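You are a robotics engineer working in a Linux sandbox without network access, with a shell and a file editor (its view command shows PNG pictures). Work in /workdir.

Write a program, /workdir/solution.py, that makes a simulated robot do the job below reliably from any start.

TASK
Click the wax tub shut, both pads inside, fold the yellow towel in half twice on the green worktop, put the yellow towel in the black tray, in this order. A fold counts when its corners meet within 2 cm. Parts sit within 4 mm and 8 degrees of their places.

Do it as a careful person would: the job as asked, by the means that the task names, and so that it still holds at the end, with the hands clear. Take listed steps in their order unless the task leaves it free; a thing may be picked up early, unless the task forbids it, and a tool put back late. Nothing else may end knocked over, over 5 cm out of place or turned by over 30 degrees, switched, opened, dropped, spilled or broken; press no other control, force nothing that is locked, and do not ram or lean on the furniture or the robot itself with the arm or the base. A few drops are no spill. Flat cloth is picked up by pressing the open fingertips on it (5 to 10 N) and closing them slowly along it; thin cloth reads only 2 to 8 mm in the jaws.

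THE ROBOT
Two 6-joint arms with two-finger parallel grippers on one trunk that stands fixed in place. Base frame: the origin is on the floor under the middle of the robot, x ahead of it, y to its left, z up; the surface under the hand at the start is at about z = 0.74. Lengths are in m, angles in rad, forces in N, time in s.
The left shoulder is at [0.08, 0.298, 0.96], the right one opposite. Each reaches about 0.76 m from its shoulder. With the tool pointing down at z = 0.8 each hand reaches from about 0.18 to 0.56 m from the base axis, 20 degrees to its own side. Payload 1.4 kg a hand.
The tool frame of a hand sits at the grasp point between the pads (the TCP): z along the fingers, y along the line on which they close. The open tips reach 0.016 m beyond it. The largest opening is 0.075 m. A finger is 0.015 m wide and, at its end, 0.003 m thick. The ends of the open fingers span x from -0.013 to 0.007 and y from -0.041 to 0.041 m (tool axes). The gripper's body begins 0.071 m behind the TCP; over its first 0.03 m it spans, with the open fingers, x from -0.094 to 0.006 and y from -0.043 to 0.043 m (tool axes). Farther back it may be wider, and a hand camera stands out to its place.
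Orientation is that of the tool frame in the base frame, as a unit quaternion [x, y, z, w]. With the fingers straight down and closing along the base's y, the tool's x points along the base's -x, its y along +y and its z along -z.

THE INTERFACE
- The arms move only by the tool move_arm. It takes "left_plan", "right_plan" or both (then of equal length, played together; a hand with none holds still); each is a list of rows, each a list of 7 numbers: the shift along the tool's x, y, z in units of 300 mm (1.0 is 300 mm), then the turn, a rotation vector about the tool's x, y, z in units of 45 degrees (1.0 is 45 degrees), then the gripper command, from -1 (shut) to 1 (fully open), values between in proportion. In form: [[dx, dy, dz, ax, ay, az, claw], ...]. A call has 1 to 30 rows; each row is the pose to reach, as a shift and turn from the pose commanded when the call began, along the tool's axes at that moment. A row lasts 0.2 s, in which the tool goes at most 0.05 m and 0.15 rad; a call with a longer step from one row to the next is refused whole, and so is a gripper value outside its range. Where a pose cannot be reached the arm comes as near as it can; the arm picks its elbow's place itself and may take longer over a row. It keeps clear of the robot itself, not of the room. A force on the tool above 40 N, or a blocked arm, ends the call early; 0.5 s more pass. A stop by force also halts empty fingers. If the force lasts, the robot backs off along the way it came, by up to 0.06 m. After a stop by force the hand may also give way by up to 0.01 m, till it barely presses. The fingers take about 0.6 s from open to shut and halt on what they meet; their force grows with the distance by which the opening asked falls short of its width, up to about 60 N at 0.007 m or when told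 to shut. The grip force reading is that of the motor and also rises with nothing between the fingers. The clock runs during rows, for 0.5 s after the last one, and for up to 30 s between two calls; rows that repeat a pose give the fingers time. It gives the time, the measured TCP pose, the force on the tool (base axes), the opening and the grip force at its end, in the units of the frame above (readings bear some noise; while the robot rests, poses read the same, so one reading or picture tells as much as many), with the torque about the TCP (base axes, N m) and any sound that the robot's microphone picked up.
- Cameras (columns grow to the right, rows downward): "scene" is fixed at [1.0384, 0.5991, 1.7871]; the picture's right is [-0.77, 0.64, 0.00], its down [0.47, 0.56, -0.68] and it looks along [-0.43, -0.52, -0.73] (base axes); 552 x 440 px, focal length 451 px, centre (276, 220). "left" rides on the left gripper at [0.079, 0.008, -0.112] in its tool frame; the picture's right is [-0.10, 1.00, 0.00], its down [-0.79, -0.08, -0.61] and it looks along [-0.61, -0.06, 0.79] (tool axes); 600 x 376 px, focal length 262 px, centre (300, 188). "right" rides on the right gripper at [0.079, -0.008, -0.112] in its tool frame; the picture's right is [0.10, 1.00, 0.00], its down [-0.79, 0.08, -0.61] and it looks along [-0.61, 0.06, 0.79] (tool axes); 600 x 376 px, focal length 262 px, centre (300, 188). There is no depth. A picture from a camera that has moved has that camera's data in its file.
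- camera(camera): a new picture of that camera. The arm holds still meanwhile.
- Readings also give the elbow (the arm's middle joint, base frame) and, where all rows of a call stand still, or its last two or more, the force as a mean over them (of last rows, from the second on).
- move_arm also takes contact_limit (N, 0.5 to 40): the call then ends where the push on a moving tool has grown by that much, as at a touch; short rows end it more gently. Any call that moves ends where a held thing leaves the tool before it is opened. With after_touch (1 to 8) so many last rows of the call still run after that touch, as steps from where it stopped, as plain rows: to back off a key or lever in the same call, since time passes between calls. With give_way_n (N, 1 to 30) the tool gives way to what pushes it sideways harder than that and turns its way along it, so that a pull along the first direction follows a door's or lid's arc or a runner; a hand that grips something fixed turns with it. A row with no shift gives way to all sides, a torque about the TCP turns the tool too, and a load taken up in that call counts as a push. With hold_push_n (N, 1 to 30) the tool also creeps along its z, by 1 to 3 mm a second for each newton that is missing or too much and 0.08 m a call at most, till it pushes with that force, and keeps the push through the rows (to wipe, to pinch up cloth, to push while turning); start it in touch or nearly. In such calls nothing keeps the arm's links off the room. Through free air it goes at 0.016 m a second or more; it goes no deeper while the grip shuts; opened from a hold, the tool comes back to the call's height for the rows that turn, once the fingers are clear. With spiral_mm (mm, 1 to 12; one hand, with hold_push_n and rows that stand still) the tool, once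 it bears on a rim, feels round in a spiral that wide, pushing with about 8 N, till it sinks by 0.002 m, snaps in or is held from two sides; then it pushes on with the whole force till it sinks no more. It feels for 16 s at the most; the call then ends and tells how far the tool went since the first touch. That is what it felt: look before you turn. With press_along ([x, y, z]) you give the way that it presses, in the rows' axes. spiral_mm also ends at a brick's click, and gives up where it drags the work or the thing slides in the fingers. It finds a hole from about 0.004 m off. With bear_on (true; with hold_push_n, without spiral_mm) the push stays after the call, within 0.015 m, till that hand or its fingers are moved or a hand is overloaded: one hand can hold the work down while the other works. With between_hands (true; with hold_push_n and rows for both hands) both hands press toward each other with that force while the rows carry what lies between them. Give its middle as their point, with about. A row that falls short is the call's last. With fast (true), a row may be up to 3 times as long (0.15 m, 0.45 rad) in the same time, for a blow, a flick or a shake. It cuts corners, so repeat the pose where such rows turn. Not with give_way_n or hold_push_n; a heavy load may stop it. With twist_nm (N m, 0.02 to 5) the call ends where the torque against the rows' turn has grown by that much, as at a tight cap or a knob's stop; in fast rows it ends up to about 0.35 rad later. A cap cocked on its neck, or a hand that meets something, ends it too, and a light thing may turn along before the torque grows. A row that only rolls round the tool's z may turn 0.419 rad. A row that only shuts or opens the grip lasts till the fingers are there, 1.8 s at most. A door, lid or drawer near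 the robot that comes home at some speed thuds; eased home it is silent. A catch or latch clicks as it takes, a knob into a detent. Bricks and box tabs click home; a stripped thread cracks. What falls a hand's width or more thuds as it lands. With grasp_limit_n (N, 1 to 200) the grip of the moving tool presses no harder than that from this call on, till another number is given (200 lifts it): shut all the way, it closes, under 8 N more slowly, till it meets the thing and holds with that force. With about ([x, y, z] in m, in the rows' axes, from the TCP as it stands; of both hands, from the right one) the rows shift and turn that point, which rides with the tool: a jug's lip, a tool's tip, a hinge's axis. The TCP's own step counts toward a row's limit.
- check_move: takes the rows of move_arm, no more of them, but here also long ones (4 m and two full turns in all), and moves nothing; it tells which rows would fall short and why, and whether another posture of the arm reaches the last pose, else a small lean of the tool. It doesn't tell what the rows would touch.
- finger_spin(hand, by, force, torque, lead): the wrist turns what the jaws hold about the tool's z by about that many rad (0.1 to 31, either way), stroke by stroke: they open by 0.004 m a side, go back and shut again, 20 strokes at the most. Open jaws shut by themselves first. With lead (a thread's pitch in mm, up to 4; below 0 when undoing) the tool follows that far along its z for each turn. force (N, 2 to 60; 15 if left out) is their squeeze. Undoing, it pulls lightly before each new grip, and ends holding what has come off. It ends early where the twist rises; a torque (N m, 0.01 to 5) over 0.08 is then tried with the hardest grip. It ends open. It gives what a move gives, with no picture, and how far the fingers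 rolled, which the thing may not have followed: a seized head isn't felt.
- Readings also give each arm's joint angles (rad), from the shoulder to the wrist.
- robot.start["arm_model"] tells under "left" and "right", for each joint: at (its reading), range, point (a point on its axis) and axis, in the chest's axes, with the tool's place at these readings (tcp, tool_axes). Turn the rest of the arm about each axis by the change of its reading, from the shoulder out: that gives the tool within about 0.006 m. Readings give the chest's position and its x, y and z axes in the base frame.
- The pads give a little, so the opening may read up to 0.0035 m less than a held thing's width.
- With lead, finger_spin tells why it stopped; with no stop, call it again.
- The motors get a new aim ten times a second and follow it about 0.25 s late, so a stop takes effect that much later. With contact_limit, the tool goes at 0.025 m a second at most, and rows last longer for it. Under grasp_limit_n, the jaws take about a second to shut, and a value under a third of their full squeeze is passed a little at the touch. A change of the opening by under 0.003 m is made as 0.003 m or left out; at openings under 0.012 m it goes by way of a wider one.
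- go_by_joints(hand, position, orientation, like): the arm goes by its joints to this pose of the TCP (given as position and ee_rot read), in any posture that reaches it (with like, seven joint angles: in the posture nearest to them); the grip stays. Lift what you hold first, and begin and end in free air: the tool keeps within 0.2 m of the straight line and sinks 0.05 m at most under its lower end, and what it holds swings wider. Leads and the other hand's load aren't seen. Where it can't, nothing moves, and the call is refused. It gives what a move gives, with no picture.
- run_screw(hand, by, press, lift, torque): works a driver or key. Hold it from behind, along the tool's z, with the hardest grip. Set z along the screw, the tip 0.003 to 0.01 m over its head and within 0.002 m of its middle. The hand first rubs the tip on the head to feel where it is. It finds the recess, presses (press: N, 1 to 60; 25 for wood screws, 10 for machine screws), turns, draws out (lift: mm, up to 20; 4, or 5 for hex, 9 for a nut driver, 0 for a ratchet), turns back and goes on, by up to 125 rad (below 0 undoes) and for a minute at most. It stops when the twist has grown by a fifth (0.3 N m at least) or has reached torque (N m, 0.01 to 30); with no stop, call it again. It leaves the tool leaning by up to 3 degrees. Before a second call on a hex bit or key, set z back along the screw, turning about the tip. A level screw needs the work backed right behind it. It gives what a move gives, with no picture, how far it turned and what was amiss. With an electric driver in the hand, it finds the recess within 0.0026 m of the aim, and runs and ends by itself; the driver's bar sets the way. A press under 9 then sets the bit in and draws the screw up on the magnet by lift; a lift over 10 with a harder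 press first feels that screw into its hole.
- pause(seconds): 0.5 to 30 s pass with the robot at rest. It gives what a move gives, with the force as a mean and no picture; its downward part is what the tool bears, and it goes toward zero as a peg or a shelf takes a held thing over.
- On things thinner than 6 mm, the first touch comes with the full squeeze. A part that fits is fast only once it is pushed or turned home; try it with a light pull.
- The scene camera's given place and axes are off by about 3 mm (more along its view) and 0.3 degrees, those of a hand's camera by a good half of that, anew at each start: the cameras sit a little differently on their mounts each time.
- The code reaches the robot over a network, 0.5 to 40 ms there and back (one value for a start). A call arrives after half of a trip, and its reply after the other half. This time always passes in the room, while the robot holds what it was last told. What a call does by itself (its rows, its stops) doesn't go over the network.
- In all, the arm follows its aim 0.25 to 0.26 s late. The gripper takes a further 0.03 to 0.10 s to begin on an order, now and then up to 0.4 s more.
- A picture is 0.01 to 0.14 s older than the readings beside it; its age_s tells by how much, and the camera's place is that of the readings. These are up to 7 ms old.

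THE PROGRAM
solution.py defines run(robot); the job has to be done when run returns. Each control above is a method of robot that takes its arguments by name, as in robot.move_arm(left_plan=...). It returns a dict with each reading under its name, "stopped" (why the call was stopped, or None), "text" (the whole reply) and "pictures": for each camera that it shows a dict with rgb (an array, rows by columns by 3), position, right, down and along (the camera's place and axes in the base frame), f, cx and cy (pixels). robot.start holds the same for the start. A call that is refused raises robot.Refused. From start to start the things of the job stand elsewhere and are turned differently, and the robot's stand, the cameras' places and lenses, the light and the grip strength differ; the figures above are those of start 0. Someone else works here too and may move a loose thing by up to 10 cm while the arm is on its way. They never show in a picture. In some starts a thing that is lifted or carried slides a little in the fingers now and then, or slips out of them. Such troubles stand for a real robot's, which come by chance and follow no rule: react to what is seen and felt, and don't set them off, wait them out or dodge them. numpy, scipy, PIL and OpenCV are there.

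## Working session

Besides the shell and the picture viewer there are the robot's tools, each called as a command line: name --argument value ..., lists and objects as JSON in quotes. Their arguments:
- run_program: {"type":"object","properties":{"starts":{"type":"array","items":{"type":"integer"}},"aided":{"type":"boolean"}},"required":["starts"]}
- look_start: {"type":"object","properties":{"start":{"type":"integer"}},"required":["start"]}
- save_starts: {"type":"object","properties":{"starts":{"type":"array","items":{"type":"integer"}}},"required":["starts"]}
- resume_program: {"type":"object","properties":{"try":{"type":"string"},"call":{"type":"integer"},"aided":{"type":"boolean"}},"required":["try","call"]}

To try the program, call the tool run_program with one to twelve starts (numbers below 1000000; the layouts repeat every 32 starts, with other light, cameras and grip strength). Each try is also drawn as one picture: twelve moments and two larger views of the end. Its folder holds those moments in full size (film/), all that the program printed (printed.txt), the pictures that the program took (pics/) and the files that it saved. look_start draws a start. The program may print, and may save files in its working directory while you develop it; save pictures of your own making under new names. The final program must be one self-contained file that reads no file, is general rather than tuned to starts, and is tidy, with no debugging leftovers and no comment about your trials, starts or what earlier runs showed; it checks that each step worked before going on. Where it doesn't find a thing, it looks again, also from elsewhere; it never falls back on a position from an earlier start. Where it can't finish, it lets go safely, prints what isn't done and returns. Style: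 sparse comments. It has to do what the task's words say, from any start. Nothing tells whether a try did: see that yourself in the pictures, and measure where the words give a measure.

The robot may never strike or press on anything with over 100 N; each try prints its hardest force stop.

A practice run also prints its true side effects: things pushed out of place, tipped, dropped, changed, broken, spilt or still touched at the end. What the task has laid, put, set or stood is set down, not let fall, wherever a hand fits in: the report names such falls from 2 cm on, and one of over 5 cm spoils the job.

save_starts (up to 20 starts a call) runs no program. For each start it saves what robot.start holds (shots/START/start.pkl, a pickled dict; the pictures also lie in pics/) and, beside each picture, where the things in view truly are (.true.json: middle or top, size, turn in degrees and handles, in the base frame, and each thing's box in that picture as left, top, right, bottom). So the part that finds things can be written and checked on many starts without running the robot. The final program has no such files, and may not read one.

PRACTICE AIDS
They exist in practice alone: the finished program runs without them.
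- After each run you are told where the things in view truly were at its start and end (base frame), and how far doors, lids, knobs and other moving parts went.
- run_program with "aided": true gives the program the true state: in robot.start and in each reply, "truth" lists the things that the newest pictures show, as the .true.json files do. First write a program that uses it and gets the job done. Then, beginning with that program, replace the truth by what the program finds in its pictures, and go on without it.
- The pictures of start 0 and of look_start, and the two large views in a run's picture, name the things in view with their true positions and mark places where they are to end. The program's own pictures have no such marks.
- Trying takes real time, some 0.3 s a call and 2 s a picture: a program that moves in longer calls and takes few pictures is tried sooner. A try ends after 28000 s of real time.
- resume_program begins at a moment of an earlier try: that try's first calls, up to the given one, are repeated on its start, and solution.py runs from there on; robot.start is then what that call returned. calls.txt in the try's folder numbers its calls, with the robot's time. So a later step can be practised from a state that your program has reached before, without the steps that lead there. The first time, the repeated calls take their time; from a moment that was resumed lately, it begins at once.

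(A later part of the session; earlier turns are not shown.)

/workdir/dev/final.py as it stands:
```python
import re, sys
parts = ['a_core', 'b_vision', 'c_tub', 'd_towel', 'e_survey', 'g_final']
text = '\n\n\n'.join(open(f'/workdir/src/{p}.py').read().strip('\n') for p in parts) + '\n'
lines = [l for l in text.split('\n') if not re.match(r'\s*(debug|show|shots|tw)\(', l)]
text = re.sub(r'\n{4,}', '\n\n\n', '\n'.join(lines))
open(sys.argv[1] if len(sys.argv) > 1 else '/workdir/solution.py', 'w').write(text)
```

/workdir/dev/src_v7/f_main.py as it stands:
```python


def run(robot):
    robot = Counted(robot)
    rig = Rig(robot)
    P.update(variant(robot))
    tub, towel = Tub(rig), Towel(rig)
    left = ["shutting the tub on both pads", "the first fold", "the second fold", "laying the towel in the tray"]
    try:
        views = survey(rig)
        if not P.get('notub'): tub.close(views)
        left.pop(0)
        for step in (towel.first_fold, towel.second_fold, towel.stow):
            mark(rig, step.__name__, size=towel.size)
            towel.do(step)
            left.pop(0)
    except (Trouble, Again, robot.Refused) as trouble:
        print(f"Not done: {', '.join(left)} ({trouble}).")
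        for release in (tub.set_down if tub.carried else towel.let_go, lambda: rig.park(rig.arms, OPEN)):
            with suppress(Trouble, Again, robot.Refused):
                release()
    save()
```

```bash
cd /workdir && echo "{'all': dict()}" > dev/variants.txt && ./mk.sh src/c_tub.py src/d_towel.py src/e_survey.py src/f_main.py; cat dev/dbg.py; cat dev/pb.py
```

```text
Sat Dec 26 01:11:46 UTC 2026


import pickle, time
np.set_printoptions(precision=4, suppress=True, linewidth=200)
LOG = []
RIG = []
def mm(v): return np.round(np.asarray(v) * 1000, 1)
def debug(*a):
    with open('debug.txt', 'a') as f: print('%6.1f' % (RIG[0].reply['clock'] if RIG else 0), *a, file=f)
_take, _look, _play = Rig.take, Rig.look, Rig.play
def take(self, reply):
    RIG[:] = [self]
    _take(self, reply)
    self.truth = reply.get('truth')
    LOG.append(('move', {k: v for k, v in reply.items() if k != 'pictures'}))
    if reply['stopped']: debug('STOP', reply['stopped'])
    extra = [l for l in reply['text'].split('\n') if not l.startswith(('left_', 'right_', 'clock', 'chest', 'left joints', 'right joints', 'stopped', 'stops so far'))]
    if extra: debug('TEXT', extra)
def play(self, plans, **o):
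    q0 = {a.name: a.motor for a in plans}
    r = _play(self, plans, **o)
    LOG.append(('play', {a.name: dict(q0=q0[a.name], cmd=np.array([x[0] for x in p]), q=a.motor, force=a.force) for a, p in plans.items()}, r))
    return r
def look(self, arm=None):
    name = arm.name if arm else 'scene'
    if arm and not self.rested:
        self.take(self.robot.pause(seconds=0.7)); self.rested = True
    r = self.robot.camera(camera=name)
    if 'heard' in r.get('text', ''): debug('CAMTEXT', r['text'])
    self.truth = r.get('truth')
    v = View(r['pictures'][name], arm, self.scene_fix)
    LOG.append(('pic', name, r['pictures'][name], dict(p=v.p, R=v.R, hand=arm and (arm.p, arm.R, arm.width), fix=[(a.offsets, a.shift) for a in self.arms], scene_fix=self.scene_fix), r.get('truth'), self.reply['clock']))
    return v
Rig.take, Rig.look, Rig.play = take, look, play
def truth(rig, name):
    return [t for t in getattr(rig, 'truth', None) or [] if t['name'] == name]
def true_foot(rig, kind, near):
    T = truth(rig, {'pad': 'wax pad', 'tub': 'wax tub', 'lid': 'tub lid'}[kind])
    if not T: return ''
    t = min(T, key=lambda t: norm(np.array(t['centre']) - near))
    return 'TRUE %s tilt %s' % (mm([*t['centre'][:2], t['foot_top_z'][0]]), t['tilt'])
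def show(rig, tag='', arms=None):
    s = tag
    for a in arms or rig.arms[:1]:
        s += ' | %s tip %s F %s w %.1f g %.0f' % (a.name[0], mm(a.p), a.force.round(1), a.width * 1000, rig.reply[a.name + '_grip_force'])
    debug(s)
def tw(rig, tag=''):
    t = truth(rig, 'yellow towel')
    if t:
        C = np.array(t[0]['own_corners']); debug('   TOWEL', tag, (C * 1000).round().astype(int).tolist(), t[0]['top_z'], t[0]['lies_open']); return C
def save():
    pickle.dump(LOG, open('log.pkl', 'wb'))

LAYOUTS = [[0.304, 0.104, 0.693, -0.206], [0.344, 0.162, 0.754, -0.119], [0.322, 0.102, 0.712, -0.206], [0.281, -0.003, 0.699, -0.273], [0.281, 0.003, 0.673, -0.303], [0.25, 0.155, 0.652, -0.137], [0.381, 0.1, 0.781, -0.196], [0.272, 0.014, 0.674, -0.278], [0.32, 0.005, 0.708, -0.306], [0.3, 0.155, 0.704, -0.135], [0.315, 0.097, 0.684, -0.236], [0.306, 0.124, 0.7, -0.179], [0.289, 0.209, 0.671, -0.109], [0.38, 0.248, 0.725, -0.111], [0.256, 0.057, 0.663, -0.228], [0.287, -0.008, 0.699, -0.286], [0.258, 0.206, 0.635, -0.119], [0.351, 0.201, 0.728, -0.124], [0.271, 0.052, 0.661, -0.257], [0.394, 0.059, 0.796, -0.234], [0.264, 0.123, 0.653, -0.187], [0.256, 0.098, 0.659, -0.193], [0.233, 0.148, 0.631, -0.151], [0.313, 0.134, 0.731, -0.135], [0.25, 0.113, 0.647, -0.186], [0.319, 0.12, 0.715, -0.181], [0.254, 0.202, 0.652, -0.095], [0.297, -0.015, 0.724, -0.269], [0.223, 0.053, 0.649, -0.204], [0.27, 0.229, 0.666, -0.072], [0.264, 0.147, 0.664, -0.148], [0.361, 0.144, 0.757, -0.157]]
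def which(robot):
    C = towel_corners(View(robot.start['pictures']['scene']))
    return int(np.argmin(np.linalg.norm(np.array(LAYOUTS) - np.r_[C[0, :2], C[2, :2]], axis=1)))
class Counted:
    def __init__(self, robot, n=0): self.r, self.n, self.start, self.Refused = robot, n, robot.start, robot.Refused
    def __getattr__(self, name):
        def call(**k):
            self.n += name != 'check_move'
            return getattr(self.r, name)(**k)
        return call
def mark(rig, name, **state):
    robot, rig.robot = rig.robot, None
    pickle.dump(dict(n=robot.n, rig={k: v for k, v in rig.__dict__.items() if k not in ('left', 'right', 'arms')}, arms=[a.__dict__ for a in rig.arms], state=state), open('state_%s.pkl' % name, 'wb'))
    rig.robot = robot
    debug('MARK', name, robot.n)
def restore(robot, path):
    S = pickle.load(open(path, 'rb'))
    rig = Rig.__new__(Rig); rig.__dict__.update(S['rig'])
    rig.arms = rig.left, rig.right = Arm.__new__(Arm), Arm.__new__(Arm)
    for a, d in zip(rig.arms, S['arms']): a.__dict__.update(d)
    rig.robot = Counted(robot, S['n']); RIG[:] = [rig]
    return rig, S['state']
def shots(rig, tag, arms=None, scene=True):
    show(rig, tag, arms or rig.arms)
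    for a in arms or rig.arms: rig.look(a)
    if scene: rig.look()
    return tw(rig, tag)
P = {}
def variant(robot=None, key=None):
    D = eval(open('/workdir/dev/variants.txt').read())
    v = dict(D.get('all', {}), **D.get(which(robot) if key is None else key, {}))
    debug('VARIANT', v)
    return v
def restore_any(robot):
    import glob
    for path in sorted(glob.glob('/workdir/runs/*/state_*.pkl'))[::-1]:
        r = pickle.load(open(path, 'rb'))['rig']['reply']
        if abs(r['clock'] - robot.start['clock']) < 0.35 and norm(np.array(r['right_position']) - robot.start['right_position']) < 0.002:
            rig, state = restore(robot, path)
            debug('RESTORED', path)
            return rig, path
    raise RuntimeError('no state')
import sys,glob,re,numpy as np
for d in sorted(sum([glob.glob('/workdir/runs/%s_*'%a) for a in sys.argv[1].split(',')],[])):
    T=open(d+'/debug.txt').read(); print(d[14:])
    rel=lambda s:(lambda C:(C-C[3])[:3,:2].tolist())(np.array(eval(s)))
    print('   FOLD2',rel(re.findall(r'TOWEL FOLD2 (\[\[.*\]\])',T)[-1]))
    for t in T.split('PROBE')[1:]:
        sh=re.findall(r'shut . r tip \[(.*?)\].* w (\S+) g (\S+)',t); pr=re.findall(r'pressed . r tip \[(.*?)\]',t); u=re.findall(r'TOWEL (?:UNDONE|STOWED) (\[\[.*\]\])',t)
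        if sh: print('  ',t.split('\n')[0].ljust(20),'w',sh[0][1],'g',sh[0][2],'drift',(np.array(sh[0][0].split(),float)-np.array(pr[0].split(),float)).round(1),'STOP'*('STOP' in t),u and rel(u[0]))
```

run_program --starts '[1046,1047,1043]' --aided true

```text
start 1046: the program ran to its end; ended at 389 s after 377 calls; force stops 0; side effects: none; picture: runs/136_start1046/film.png
truly, at the start (base frame, m): wax tub middle [0.308, 0.513, 0.772], turned -179.0 degrees; wax pad middle [0.348, 0.246, 0.748], turned 36.0 degrees; wax pad middle [0.491, 0.424, 0.748], turned 131.0 degrees; tub lid middle [0.335, 0.374, 0.747], turned -47.0 degrees; yellow towel middle [0.431, 0.003, 0.744], its own corners [[0.233, 0.148, 0.744], [0.276, -0.192, 0.743], [0.631, -0.151, 0.745], [0.584, 0.202, 0.744]], 98% lying open; green worktop top [0.502, 0.0, 0.74], turned -90.0 degrees; black tray top [0.36, -0.35, 0.744], turned -90.0 degrees
truly, at the end (base frame, m): wax tub middle [0.308, 0.513, 0.772], turned -177.0 degrees; tub lid middle [0.308, 0.513, 0.799], turned -15.0 degrees; yellow towel middle [0.367, -0.362, 0.756], its own corners [[0.438, -0.267, 0.751], [0.432, -0.256, 0.752], [0.437, -0.266, 0.764], [0.442, -0.271, 0.747]], 26% lying open; green worktop top [0.502, 0.0, 0.74], turned -90.0 degrees; black tray top [0.36, -0.35, 0.744], turned -90.0 degrees; black tray middle [0.36, -0.35, 0.76], turned -90.0 degrees

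start 1047: the program ran to its end; ended at 332 s after 325 calls; force stops 0; side effects: none; picture: runs/136_start1047/film.png
truly, at the start (base frame, m): wax tub middle [0.305, 0.269, 0.772], turned 70.0 degrees; wax pad middle [0.513, 0.287, 0.748], turned 16.0 degrees; wax pad middle [0.473, 0.436, 0.748], turned 115.0 degrees; tub lid middle [0.309, 0.426, 0.747], turned -157.0 degrees; yellow towel middle [0.521, 0.004, 0.744], its own corners [[0.313, 0.134, 0.744], [0.381, -0.202, 0.743], [0.731, -0.135, 0.745], [0.659, 0.213, 0.744]], 98% lying open; green worktop top [0.552, 0.0, 0.74], turned -90.0 degrees; black tray top [0.41, -0.35, 0.744], turned -90.0 degrees; black tray middle [0.41, -0.35, 0.76], turned -90.0 degrees
truly, at the end (base frame, m): wax tub middle [0.304, 0.269, 0.772], turned 69.0 degrees; tub lid middle [0.304, 0.269, 0.799], turned 168.0 degrees; yellow towel middle [0.412, -0.364, 0.756], its own corners [[0.492, -0.275, 0.752], [0.49, -0.265, 0.754], [0.494, -0.281, 0.767], [0.49, -0.275, 0.747]], 26% lying open; green worktop top [0.552, 0.0, 0.74], turned -90.0 degrees; black tray top [0.41, -0.35, 0.744], turned -90.0 degrees; black tray middle [0.41, -0.35, 0.76], turned -90.0 degrees

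start 1043: the program ran to its end; ended at 312 s after 268 calls; force stops 0; side effects: none; picture: runs/136_start1043/film.png
truly, at the start (base frame, m): wax tub middle [0.488, 0.405, 0.772], turned 141.0 degrees; wax pad middle [0.659, 0.24, 0.748], turned 0.0 degrees; wax pad middle [0.575, 0.167, 0.748], turned 83.0 degrees; tub lid middle [0.394, 0.114, 0.747], turned 21.0 degrees; yellow towel middle [0.594, -0.083, 0.744], its own corners [[0.394, 0.059, 0.744], [0.442, -0.28, 0.743], [0.796, -0.234, 0.745], [0.744, 0.118, 0.744]], 98% lying open; green worktop top [0.652, -0.1, 0.74], turned -90.0 degrees; black tray top [0.51, -0.45, 0.744], turned -90.0 degrees
truly, at the end (base frame, m): wax tub middle [0.487, 0.408, 0.772], turned 140.0 degrees; tub lid middle [0.487, 0.408, 0.799], turned 4.0 degrees; yellow towel middle [0.511, -0.448, 0.756], its own corners [[0.587, -0.357, 0.752], [0.585, -0.347, 0.754], [0.589, -0.36, 0.765], [0.587, -0.357, 0.747]], 26% lying open; green worktop top [0.652, -0.1, 0.74], turned -90.0 degrees; black tray top [0.51, -0.45, 0.744], turned -90.0 degrees; black tray middle [0.51, -0.45, 0.76], turned -90.0 degrees
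```

```bash
cd /workdir && python3 dev/d2.py 136; python3 dev/pb.py 136,134; sed -n '/MARK second/,$p' runs/136_start1046/debug.txt | cut -c1-220
```

```text
1043  -0  -2  -2  14  15 -86  -5  -2   5  -6  11  -2   2  10  -3  14   4 8 
1046  -9   7   4  15  15 -93 -13 -13  14   6  19 -10  -5  15   5  18   8 13 AGAIN
1047  -2   0   2  12  12 -88  -4  -5  12   3  13   0   4  10  -6  16   8 12 AGAIN
       a  ya   b  yb  m1 tip exB exC eyB eyC  m2 sxB sxC syB syC  mS pitch
      -4   2   1  14  14 -89  -7  -7  10   1  14  -4   0  12  -1  16   7
     3.8 3.9 2.4 1.3 1.4 2.9 3.8 4.8 4.0 5.1 3.4 4.3 3.9 2.4 4.6 1.8 1.9
134_start476
   FOLD2 [[-4, 1], [-3, 4], [-9, -3]]
    0.028 0.058 0.26    w 13.5 g 50 drift [-3.9 11.3  0.6]  [[-3, 2], [-3, 7], [-2, -4]]
134_start477
   FOLD2 [[-3, 1], [3, 6], [-6, 0]]
    0.028 0.058 0.26    w 11.6 g 55 drift [-2.4 10.3  3.7]  [[-3, 1], [3, 6], [-6, 0]]
    0.028 0.068 0.2     w 12.9 g 44 drift [-1.1 12.3  6. ]  [[-1, 2], [3, 12], [3, 0]]
134_start479
   FOLD2 [[0, 0], [-6, 5], [-9, -6]]
    0.028 0.058 0.26    w 14.3 g 44 drift [-1.9  9.8 -0.9]  [[-1, 3], [-7, 9], [-4, -5]]
134_start480
   FOLD2 [[-3, 0], [-8, 6], [-7, -4]]
    0.028 0.058 0.26    w 13.4 g 55 drift [-2.4 11.5  2.8]  [[-3, 1], [-1, 8], [3, -6]]
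134_start481
   FOLD2 [[-1, -3], [-9, 2], [-7, -5]]
    0.028 0.058 0.26    w 13.8 g 50 drift [-2.8  9.5  2.1]  [[-2, 0], [-7, 6], [-2, -3]]
134_start484
   FOLD2 [[0, -1], [-10, 3], [-8, -4]]
    0.028 0.058 0.26    w 13.1 g 55 drift [-3.  10.4 -0.8]  [[0, 0], [-9, 7], [-4, -6]]
134_start493
   FOLD2 [[-4, 0], [1, 7], [0, -3]]
    0.028 0.058 0.26    w 11.2 g 56 drift [ 2.2 10.8  1.8] STOP [[-5, -1], [1, 7], [0, -3]]
    0.028 0.068 0.2     w 12.9 g 48 drift [-1.  10.9  5.8]  [[-3, 1], [1, 12], [7, -1]]
134_start494
   FOLD2 [[-7, 2], [-4, 6], [-15, 0]]
    0.028 0.058 0.26    w 13.2 g 58 drift [-4.4 11.4 -0.3]  [[-4, 3], [-4, 7], [-4, -4]]
134_start495
   FOLD2 [[-8, 3], [-14, 7], [-9, 1]]
    0.028 0.058 0.26    w 14.7 g 51 drift [-4.8 10.2  0.9]  [[-3, 0], [-10, 7], [-4, -4]]
134_start497
   FOLD2 [[7, -3], [-1, 4], [0, -8]]
    0.028 0.058 0.26    w 13.9 g 51 drift [-2.8 12.2  1.1] STOP [[4, 0], [-1, 6], [5, -8]]
134_start499
   FOLD2 [[1, 3], [0, 2], [-8, -2]]
    0.028 0.058 0.26    w 13.8 g 54 drift [-2.7  9.4 -1.2]  [[0, 2], [0, 3], [-1, -4]]
134_start506
   FOLD2 [[-3, 2], [-2, 9], [-11, 0]]
    0.028 0.058 0.26    w 14.8 g 50 drift [-3.3 11.8  1.3]  [[-1, 2], [0, 9], [0, -5]]
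136_start1043
   FOLD2 [[1, -2], [-6, 4], [-1, -6]]
    0.028 0.058 0.26    w 13.3 g 53 drift [-2.7  9.3  0.9]  [[0, 0], [-2, 10], [2, -3]]
136_start1046
   FOLD2 [[-8, 6], [-14, 13], [-14, 5]]
    0.028 0.058 0.26    w 11.7 g 50 drift [-3.   9.5  2.1]  [[-7, 5], [-13, 13], [-13, 5]]
    0.028 0.068 0.2     w 12.5 g 50 drift [-1.1 12.1  5.1]  [[-4, 4], [-10, 15], [-5, 5]]
136_start1047
   FOLD2 [[1, 0], [-7, 10], [-6, 1]]
    0.028 0.058 0.26    w 11.8 g 48 drift [-5.4  6.7  3. ]  [[1, -1], [-6, 9], [-5, 1]]
    0.028 0.068 0.2     w 14.1 g 38 drift [-4.3  9.   2.9]  [[2, 0], [0, 10], [4, -6]]
 268.8 MARK second_fold 246
 272.8 find [[298.6, 174.6], [343.2, -178.7], [524.6, -159.4], [474.2, 198.9]] [-0.8  4.1  5.  -1.1]
 272.8    TOWEL  [[466, 200, 752], [525, -145, 760], [523, -160, 745], [476, 194, 744]] 0.76 0.51
 272.8 pitch 8.0
 272.8 room 49.3
 276.9 approach right [ 443.1 -170.3  748. ] [ 442.1 -168.7  748. ]
 279.3 approach right [ 442.1 -168.7  748. ] [ 442.8 -169.   748. ]
 287.6 pressed | r tip [ 436.7 -153.5  742.1] F [-1.6 -0.4  9.5] w 47.6 g 0
 298.1 shut | r tip [ 434.5 -146.3  745.3] F [ 0.4 -0.6  4.4] w 6.6 g 49
 299.4 lift | r tip [ 435.7 -145.4  779.7] F [ 0.7  0.3 -1.9] w 6.2 g 45
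 300.6    TOWEL lift [[469, 187, 751], [517, -157, 783], [507, -170, 774], [478, 182, 744]] 0.807 0.48
 300.6 back 84.0
 303.8 corner scene right [500.2  59.4 748. ]
 303.8    TOWEL far [[493, 55, 751], [517, -186, 892], [506, -201, 885], [502, 49, 744]] 0.91 0.34
 303.8 back 89.0
 309.0 overhang right [13, 'h'] radius 147.4
 309.0 laid | r tip [413.2   9.  764.2] F [ 4.5  3.5 -0.6] w 6.2 g 44
 309.0    TOWEL laid [[494, 55, 750], [487, 35, 793], [482, -10, 791], [502, 49, 744]] 0.796 0.25
 309.0 lean -9.208724482975967
 312.7 FOLD2 | r tip [416.9  -9.9 861. ] F [-1.4 -1.  -2.2] w 55.4 g 0
 313.9    TOWEL FOLD2 [[494, 55, 748], [488, 62, 750], [488, 54, 767], [502, 49, 744]] 0.774 0.27
 313.9 MARK stow 279
 316.9 find [[326.8, 36.8], [342.6, -139.6], [533.9, -118.3], [502.9, 72.4]] [-1.3 14.1 14.8  1.2]
 316.9    TOWEL  [[494, 55, 748], [488, 62, 750], [488, 54, 767], [502, 49, 744]] 0.774 0.27
 316.9 PROBE 0.028 0.058 0.26
 316.9 room 87.2
 321.2 approach right [ 410.5 -132.5  756. ] [ 403.  -131.6  756. ]
 323.5 approach right [ 403.  -131.6  756. ] [ 403.6 -131.3  756. ]
 330.2 pressed | r tip [ 396.9 -108.6  747.5] F [ 1.2  0.2 10.1] w 64.0 g 0
 335.6 shut | r tip [393.9 -99.1 749.6] F [2.1 0.2 3.8] w 11.7 g 50
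 337.0 pressed | r tip [393.4 -99.9 747.2] F [2.  0.7 9.4] w 14.4 g 24
 342.9 UNDONE | r tip [391.2 -93.8 841.5] F [-1.2 -0.2 -1.5] w 64.0 g 0
 344.1    TOWEL UNDONE [[495, 49, 748], [489, 57, 749], [489, 49, 766], [502, 44, 744]] 0.775 0.26
 344.1 AGAIN the jaws hold too few layers
 346.8 find [[320.9, 30.7], [338.6, -138.6], [525.2, -127.8], [503.9, 66.6]] [-8.2  8.5 17.1  8.1]
 346.8    TOWEL  [[495, 49, 748], [489, 57, 749], [489, 49, 766], [502, 44, 744]] 0.775 0.26
 346.8 PROBE 0.028 0.068 0.2
 346.8 room 83.5
 351.1 approach right [ 404.  -136.2  756. ] [ 398.5 -129.9  756. ]
 353.5 approach right [ 398.5 -129.9  756. ] [ 396.9 -130.5  756. ]
 359.6 pressed | r tip [ 391.4 -102.3  746.2] F [1.1 0.5 9. ] w 73.7 g 0
 365.1 shut | r tip [390.3 -90.2 751.3] F [-0.7  0.4  5.1] w 12.5 g 50
 366.4 lift | r tip [389.2 -90.3 777.8] F [ 0.1 -0.1 -2.2] w 12.5 g 48
 367.6    TOWEL lift [[486, 38, 748], [479, 45, 749], [480, 37, 766], [493, 33, 744]] 0.818 0.21
 373.8 over | r tip [ 335.1 -353.9  809.2] F [-2.8  1.3 -0.3] w 12.5 g 48
 375.0    TOWEL over [[445, -255, 751], [440, -243, 752], [444, -253, 764], [448, -260, 747]] 0.85 0.19
 376.7 mid | r tip [ 336.6 -391.4  776.5] F [-1.6  2.3  0.3] w 12.5 g 48
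 377.9    TOWEL mid [[438, -267, 751], [432, -255, 752], [437, -265, 764], [442, -271, 747]] 0.818 0.21
 377.9 trailing 88.5
 386.7 STOWED | r tip [ 337.9 -391.9  880.8] F [ 0.1  0.7 -1.7] w 40.6 g 0
 387.9    TOWEL STOWED [[438, -267, 751], [432, -256, 752], [437, -266, 764], [442, -271, 747]] 0.775 0.26
 389.3 stowed [[-83.8, -104.3], [107.2, 86.3]]
```

```bash
cd /workdir && python3 dev/final.py && cat src/c_tub.py src/e_survey.py
```

```text
def hand_points(opening):
    """A rough shell of the fingers, the gripper's body and the camera, from the fingertips in tool axes."""
    points = [(x, side * (opening / 2 + y), -0.076 * t)
              for t in np.linspace(0, 1, 8) for side in (-1, 1)
              for x, y in ((0.008 - 0.016 * t, 0.0), (-0.012 - 0.06 * t, 0.0), (-0.03 * t, 0.004 + 0.036 * t))]
    points += [(x, y, -0.087) for x in (-0.096, -0.06, -0.03, 0.004) for y in (-0.06, -0.03, 0, 0.03, 0.06)]
    points += [(0.077 + x, y, -0.128 + z) for x in (-0.02, 0.02) for y in (-0.025, 0, 0.025) for z in (-0.02, 0.02)]
    return np.array(points)


def clearance(p, R, opening, things):
    """The least distance between the hand and round things, given as (kind, foot)."""
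    points = p + hand_points(opening) @ R.T
    least = 1.0
    for kind, foot in things:
        radius, _, top = SHAPES[kind][0]
        across = np.linalg.norm(points[:, :2] - foot[:2], axis=1) - radius - 0.002
        least = min(least, np.maximum(across, points[:, 2] - foot[2] - top - 0.004).min())
    return least


def lookout(p, R, tilt):
    """Where a hand has to be for its camera to see a place past what it carries."""
    return at(p, CARRY) + np.cross(R[:, 1], UP) * np.clip(0.03 - 0.09 * tilt, 0, 0.04)


def hides(view, tub, foot):
    """Whether a place is seen within the tub's outline, as its label and contents are."""
    u, v = view.pixel(foot + UP * 0.008).round().astype(int)
    mask = silhouette(view, "tub", tub)
    return 0 <= v < mask.shape[0] and 0 <= u < mask.shape[1] and bool(mask[v, u])


class Tub:
    """The left hand puts the pads into the tub and presses the lid on."""

    TILTS = np.radians([0, 5, -5, 10, -10, 15, -15, 20, -20, 25, -25, 30, 35, 40, 45, 48])

    def __init__(self, rig):
        self.rig, self.arm = rig, rig.left
        self.things = []
        self.tilt = 0.0
        self.level, self.pads = TABLE, 0
        self.carried = None

    def others(self, foot):
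        return [(kind, other) for kind, other in self.things if norm(other[:2] - foot[:2]) > 0.02]

    def known(self, kind):
        return [foot for name, foot in self.things if name == kind]

    def note(self, view, kinds=KINDS):
        """Updates the list of things by a view; what it should show but doesn't is struck off."""
        for kind in kinds:
            feet = find_round(view, kind, self.level if view.arm else TABLE)
            if kind != "tub":
                feet = [foot for foot in feet if not any(hides(view, tub, foot) for tub in self.known("tub"))]
            for foot in self.known(kind):
                gone = view.bare(silhouette(view, kind, foot)) > 0.6
                if not gone and all(norm(foot - new) > 0.035 for new in feet):
                    feet.append(foot)
            self.things = [item for item in self.things if item[0] != kind]
            self.things += [(kind, foot) for foot in feet[:2 if kind == "pad" else 1]]

    def look(self, arm=None):
        view = self.rig.look(arm)
        self.note(view, [kind for kind in KINDS[::-1] if not (self.carried and self.carried[0] == kind)])
        return view

    def posture(self, p, tilts):
        """The cost, tilt and orientation of the best way to hold the hand at p and above it: upright, clear and unstretched."""
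        options, arm, others = [], self.arm, self.others(p)
        above = at(p, max(CARRY, p[2] + 0.04))
        for turn in np.radians([0, 20, -20, 40, -40, 60, -60, 80, -80, 100, -100]):
            for tilt in tilts:
                R = facing(arm.bearing(p) + turn, tilt)
                room = min(clearance(p, R, OPEN, others), 0.015)
                if room > -0.004 and (p - 0.13 * R[:, 2])[0] > 0.23:
                    cost = 0.002 * abs(turn) + 0.0005 * norm(rotvec(arm.R.T @ R)) + 0.02 * abs(tilt) - room
                    options.append((cost, tilt, R, False))
        while options:
            options.sort(key=lambda option: -option[0])
            cost, tilt, R, rated = options.pop()
            if not rated:
                bend = arm.bend(above, R)
                least = min(bend, arm.bend(lookout(p, R, tilt), R)) if p[2] > TABLE + RIM / 2 else bend
                options += [(cost + 0.035 * max(0.95 - least, 0), tilt, R, True)] if bend else []
            elif self.rig.allows(arm, [(above, R), (p, R)]):
                return cost, tilt, R
        return None

    def travel(self, p, R, **options):
        arm = self.arm
        high = max(CARRY, p[2])
        path = [(at(arm.p, high), arm.R)] if arm.p[2] < high - 0.015 else []
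        if norm(rotvec(arm.R.T @ R)) > 2.3:
            # The short way round might lead past the wrist's stop.
            midway = at(arm.p + p + 0.3 * (arm.base - p), 2 * high) / 2
            path.append((midway, facing(arm.bearing(midway), self.tilt)))
        return self.rig.move({arm: path + [(at(p, high), R)] + ([(p, R)] if p[2] < high else [])}, **options)

    def nearest(self, kind, p):
        """The nearest thing of a kind; if none is known, it is sought from several places."""
        for place in (None, (0.3, 0.3), (0.42, 0.15), (0.38, 0.48), (0.26, 0.1), (0.26, 0.5), (0.47, 0.3)):
            if self.known(kind):
                return min(self.known(kind), key=lambda foot: norm(foot[:2] - p[:2]))
            if place:
                self.travel(at(place, 0.95), facing(self.arm.bearing(place), 0.3 * (place[0] > 0.35)))
                self.look(self.arm)
            self.look()
        raise Trouble(f"the {kind} can't be found")

    def hover(self, kind, foot, tilts):
        """Goes above a thing, following it if it is moved. Returns its foot, the hand's orientation and the view."""
        rig, arm = self.rig, self.arm
        for _ in range(8):
            top = foot + UP * RIM * (kind == "tub")
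            best = self.posture(top, tilts) or (not self.carried and self.posture(top, self.TILTS))
            if not best:
                raise Again(f"the {kind} is out of reach")
            _, self.tilt, R = best
            p = at(foot, CARRY)
            if self.carried:
                beyond = lookout(p, R, self.tilt)
                p = next((q for q in (beyond, (p + beyond) / 2) if rig.allows(arm, [(q, R)])), p)
            self.travel(p, R, opening=arm.opening if self.carried else OPEN)
            view = self.look(arm)
            if self.carried:
                self.held(view)
            now, share = fit_round(view, kind, foot, height=1e-4 if self.carried else 0.004, reach=14)
            if share > 0.25 and norm(now[:2] - foot[:2]) < 0.012:
                return now, R, view
            debug('hover', kind, mm(foot), mm(now), round(share, 2))
            if share < 0.5:
                self.look()
                now = at(self.nearest(kind, foot), foot[2])
            foot = now
        raise Again(f"the {kind} isn't where it was seen")

    def held(self, view, least=0.62):
        """Where the carried thing's foot lies; it may have slid in the jaws."""
        arm = self.arm
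        kind, offset, frame = self.carried
        if abs(arm.width - 2 * SHAPES[kind][0][0]) < 0.005:
            for reach in (4, 14):
                foot, share = fit_round(view, kind, arm.p + arm.R @ offset, arm.R @ frame, 0.004, reach, close=True)
                debug('held', kind, mm(foot), round(share, 2), mm(arm.R.T @ (foot - arm.p)), true_foot(self.rig, kind, foot))
                if share > least:
                    self.carried = (kind, arm.R.T @ (foot - arm.p), frame)
                    return foot
        raise Again(f"the {kind} has slipped")

    def pick(self, kind, foot, tilts):
        """Feels for the worktop round a thing, rises a little and takes it."""
        rig, arm = self.rig, self.arm
        foot, R, _ = self.hover(kind, foot, tilts)
        # A tilted finger's lowest corner lies beside its middle.
        lowest = UP * 0.005 * abs(np.sin(self.tilt))
        for height, step, slack in ((0.036, 0.03, 0.02), (0.026, 0.004, 0.005)):
            if clearance(foot, R, OPEN, self.others(foot)) < -0.006:
                raise Again("something is in the way")
            rig.move({arm: [(foot + UP * height + lowest, R)]}, step=step)
            now, share = fit_round(self.look(arm), kind, foot, height=0.004, reach=12)
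            debug('pick', kind, mm(foot), mm(now), round(share, 2), true_foot(rig, kind, now), 'tilt', self.tilt)
            if share < 0.3 or norm(now[:2] - foot[:2]) > slack:
                raise Again(f"the {kind} has moved")
            foot = now
        rig.move({arm: [(foot - UP * 0.004 + lowest, R)]}, step=0.006)
        floor = arm.p[2] - lowest[2]
        show(rig, 'floor %.1f' % mm(floor - foot[2]))
        if floor > foot[2] + 0.012:
            raise Again("a finger has landed on something")
        floor = min(floor, foot[2] + 0.007)
        grasp = at(foot, floor + GRIP_HEIGHT[kind]) + lowest * (kind == "lid")
        rig.move({arm: [(grasp, R)]}, step=0.004)
        rig.settle({arm: grasp}, across=0.002, height=0.0018)
        show(rig, 'settled %s' % mm(arm.p - grasp))
        self.carried = (kind, arm.R.T @ (at(foot, foot[2]) - arm.p), arm.R.T)
        rig.grip([arm], 0.0, grasp_limit_n=SQUEEZE[kind])
        self.things = self.others(foot)
        rig.move({arm: [(arm.p + UP * 0.025, R)]}, step=0.012)
        self.held(rig.look(arm))

    def let_go(self, opening=OPEN):
        arm = self.arm
        self.rig.grip([arm], opening, rows=1)
        self.carried = None
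        if arm.p[2] < CARRY:
            self.rig.move({arm: [(at(arm.p, max(CARRY, arm.p[2] + 0.03)), arm.R)]}, step=0.015)

    def set_down(self):
        """Puts what the hand still holds on a bare place that it can reach at any tilt."""
        rig, arm = self.rig, self.arm
        if not self.carried or arm.width < 0.01 or rig.snapped:
            return self.let_go()
        scene = self.look()
        green = scene.mask("green")
        ring = np.array([way(a) * r for a in np.arange(12) * np.pi / 6 for r in (0.015, 0.045)])
        places = [np.array([x, y, self.level]) for x in np.arange(0.3, 0.53, 0.025) for y in np.arange(0.1, 0.56, 0.025)]
        for place in sorted(places, key=lambda p: norm(p[:2] - (0.38, 0.33))):
            u, v = np.clip(scene.pixel(place + ring).round().astype(int), 0, np.array(green.shape[::-1]) - 1).T
            if green[v, u].all() and all(norm(place - foot) > 0.085 for _, foot in self.things):
                best = self.posture(place, [self.tilt])
                if best and not self.travel(place + UP * 0.03, best[2]):
                    low = place - UP * (best[2] @ self.carried[1])[2]
                    rig.move({arm: [(low - UP * 0.002, best[2])]}, step=0.006)
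                    if arm.p[2] < low[2] + 0.013:
                        self.things.append((self.carried[0], place))
                        return self.let_go()
        raise Trouble("there is no bare place to set a thing down")

    def fetch(self, kind):
        """Takes a thing at a tilt that also suits the tub; if there is none, it is moved to a better place first."""
        mouth = self.nearest("tub", self.arm.p) + UP * RIM
        foot = self.nearest(kind, mouth)
        options = []
        for tilt in self.TILTS[(np.abs(self.TILTS - self.tilt) < np.radians(16)) & (self.TILTS >= min(self.tilt, -0.1))]:
            both = [self.posture(p, [tilt]) for p in (foot, mouth)]
            if all(both):
                options.append((both[0][0] + both[1][0], tilt))
        if options:
            return self.pick(kind, foot, [min(options)[1]])
        self.pick(kind, foot, self.TILTS)
        raise Again(f"the {kind} needs another grip")

    def inspect(self):
        """Looks at the tub with the empty hand and presses down what isn't home. Returns how many of its three parts are."""
        rig, arm = self.rig, self.arm
        for pressed in range(4):
            tub, R, view = self.hover("tub", self.nearest("tub", arm.p), self.TILTS)
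            lid, share = fit_round(view, "lid", at(tub, self.level + LID_SEAT), height=0.004, reach=12, close=True)
            lidded = self.pads == 2 and share > 0.6
            debug('shut', mm(lid - at(tub, self.level)), round(share, 2), true_foot(self.rig, 'lid', tub))
            if lidded and (rig.snapped or pressed) and abs(lid[2] - self.level - LID_SEAT) < 0.006:
                return 3
            if not lidded:
                if self.pads:
                    # Pads near the rim blur its outline, so its height is taken from before.
                    tub = fit_round(view, "tub", at(tub, self.level))[0]
                tub, share = fit_round(view, "mouth", tub, height=0.001 if self.pads else 0.004, reach=5)
                top, fit = filling(view, tub)
                debug('inspect', mm(tub), round(share, 2), true_foot(rig, 'tub', tub), mm(top), round(fit, 2), [t['foot_top_z'] + [t['tilt']] for t in truth(rig, 'wax pad')])
                if share > 0.5 and fit > 0.85 and (pressed or top < 0.053 or (share > 0.7 and top < 0.068)):
                    self.level = tub[2] if share > 0.85 else self.level
                    self.pads = int(top > 0.03) + int(top > 0.053)
                    return self.pads
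            top = at(lid if lidded else tub, self.level + RIM)
            rig.move({arm: [(top + UP * 0.025, R)]}, opening=0.0, hold=3)
            rig.move({arm: [(top - UP * 0.008 * (not lidded), R)]}, step=0.006)
            if lidded:
                self.press()
            self.let_go(0.0)
        raise Trouble("something is stuck in the tub's mouth")

    def enter(self, depth):
        """Lowers the carried thing onto the tub, to a depth below the rim. Returns how deep it has got."""
        rig, arm = self.rig, self.arm
        for _ in range(5):
            tub, R, view = self.hover("tub", at(self.nearest("tub", arm.p), self.level), [self.tilt])
            mouth, share = fit_round(view, "mouth", tub, height=0.002, reach=6)
            mouth = mouth if share > 0.4 else tub
            tub = fit_round(view, "tub", mouth, reach=4)[0]
            debug('align', mm(tub), mm(mouth), round(share, 2), true_foot(rig, 'tub', tub), 'tilt', self.tilt)
            mouth = mouth + UP * (RIM + 0.001)
            above = mouth + UP * 0.016 - R @ self.carried[1]
            rig.move({arm: [(above + UP * 0.008, R), (above, R)]}, step=0.012)
            view = rig.look(arm)
            self.held(view)
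            now, share = fit_round(view, "tub", tub, reach=6)
            debug('align2', mm(now), round(share, 2), true_foot(rig, 'tub', tub))
            if share > 0.2 and norm(now - tub) < (0.009 if share > 0.28 else 0.004):
                mouth += now - tub
                break
            if view.bare(silhouette(view, "tub", tub)) < 0.03:
                break
            self.look(arm)
        else:
            raise Again("the tub keeps moving")
        rig.settle({arm: mouth + UP * 0.006 - arm.R @ self.carried[1]}, across=0.003, height=0.0025)
        for _ in range(2):
            # The shoulder alone does the lowering, on an arc that is aimed at the mouth.
            arc = arm.fk(arm.q)[2][:3, 1]
            gap = (arm.p + arm.R @ self.carried[1] - mouth)[2]
            rig.settle({arm: mouth + arc * gap / arc[2] - arm.R @ self.carried[1]}, across=0.0006, height=0.01, tries=4)
        rig.creep({arm: arm.motor + np.eye(6)[1] * ((gap + 0.003) / -arc[2] + arm.lag(arm.q))})
        rig.settle({arm: mouth - UP * depth - arm.R @ self.carried[1]}, across=0.002, height=0.002, tries=3)
        show(rig, 'entered')
        # The rim now hides part of its outline.
        return (mouth - self.held(rig.look(arm), 0.42))[2]

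    def insert_pad(self):
        for _ in range(3):
            if self.enter(0.006) > 0.0015:
                return self.let_go(0.056)
        raise Again("the pad doesn't go in")

    def press(self):
        """Presses harder and harder till the lid snaps."""
        rig, arm = self.rig, self.arm
        for force in (8, 14, 20, 26, 32):
            if not rig.snapped:
                rig.play({arm: [(rig.bearing_on(arm, -force * UP), 0.0)] * 2})
                show(rig, 'press %d' % force)
        rig.play({arm: [(arm.motor, 0.0)] * 2})

    def cap(self):
        for least in (0.0075, 0.0075, 0.005):
            if self.enter(0.01) > least:
                self.press()
            if self.rig.snapped:
                return self.let_go()
        raise Again("the lid doesn't snap on")

    def close(self, views):
        for view in views:
            if view.arm is not self.rig.right:
                self.note(view, KINDS[::-1])
        why = ""
        for _ in range(14):
            try:
                parts = self.inspect()
                if parts == 3:
                    return
                self.rig.snapped = False
                if parts < 2:
                    self.fetch("pad")
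                    self.insert_pad()
                else:
                    self.fetch("lid")
                    self.cap()
            except Again as again:
                why = str(again)
                debug('AGAIN', why)
                self.set_down()
                self.look()
        raise Trouble(why)


def survey(rig):
    """Views the worktop from several poses of each hand and calibrates the arms. Returns the views."""
    for _ in range(2):
        scene = rig.look()
        corners = towel_corners(scene)
        if corners is None:
            corners, scene = rig.seek(towel_corners, "towel"), rig.look()
        views = [scene] + [rig.look(arm) for arm in rig.arms]
        for ahead, aside, z, turn in ((0.02, 0.0, 0.97, 0.4), (0.1, 0.03, 0.9, 1.4), (0.0, 0.03, 0.87, -0.1)):
            goals = {}
            for arm, corner in zip(rig.arms, corners):
                p, R = at(corner + [ahead, arm.side * aside, 0], z), facing(-arm.side * turn)
                p[0] = max(p[0], 0.28)
                while not arm.bend(p, R) and p[0] > 0.28:
                    p = p + 0.02 * unit(at(arm.base - p, 0))
                goals[arm] = [(p, R)]
            rig.move(goals, step=0.04, opening=0.0)
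            views += [rig.look(arm) for arm in rig.arms]
        counts = calibrate(rig, views, corners)
        debug('calibrated', counts, [np.degrees(a.offsets).round(1) for a in rig.arms])
        if min(counts) >= 6:
            rig.park([rig.right])
            return views
        rig.park(rig.arms)
    raise Trouble("the cameras don't agree on where things lie")
```

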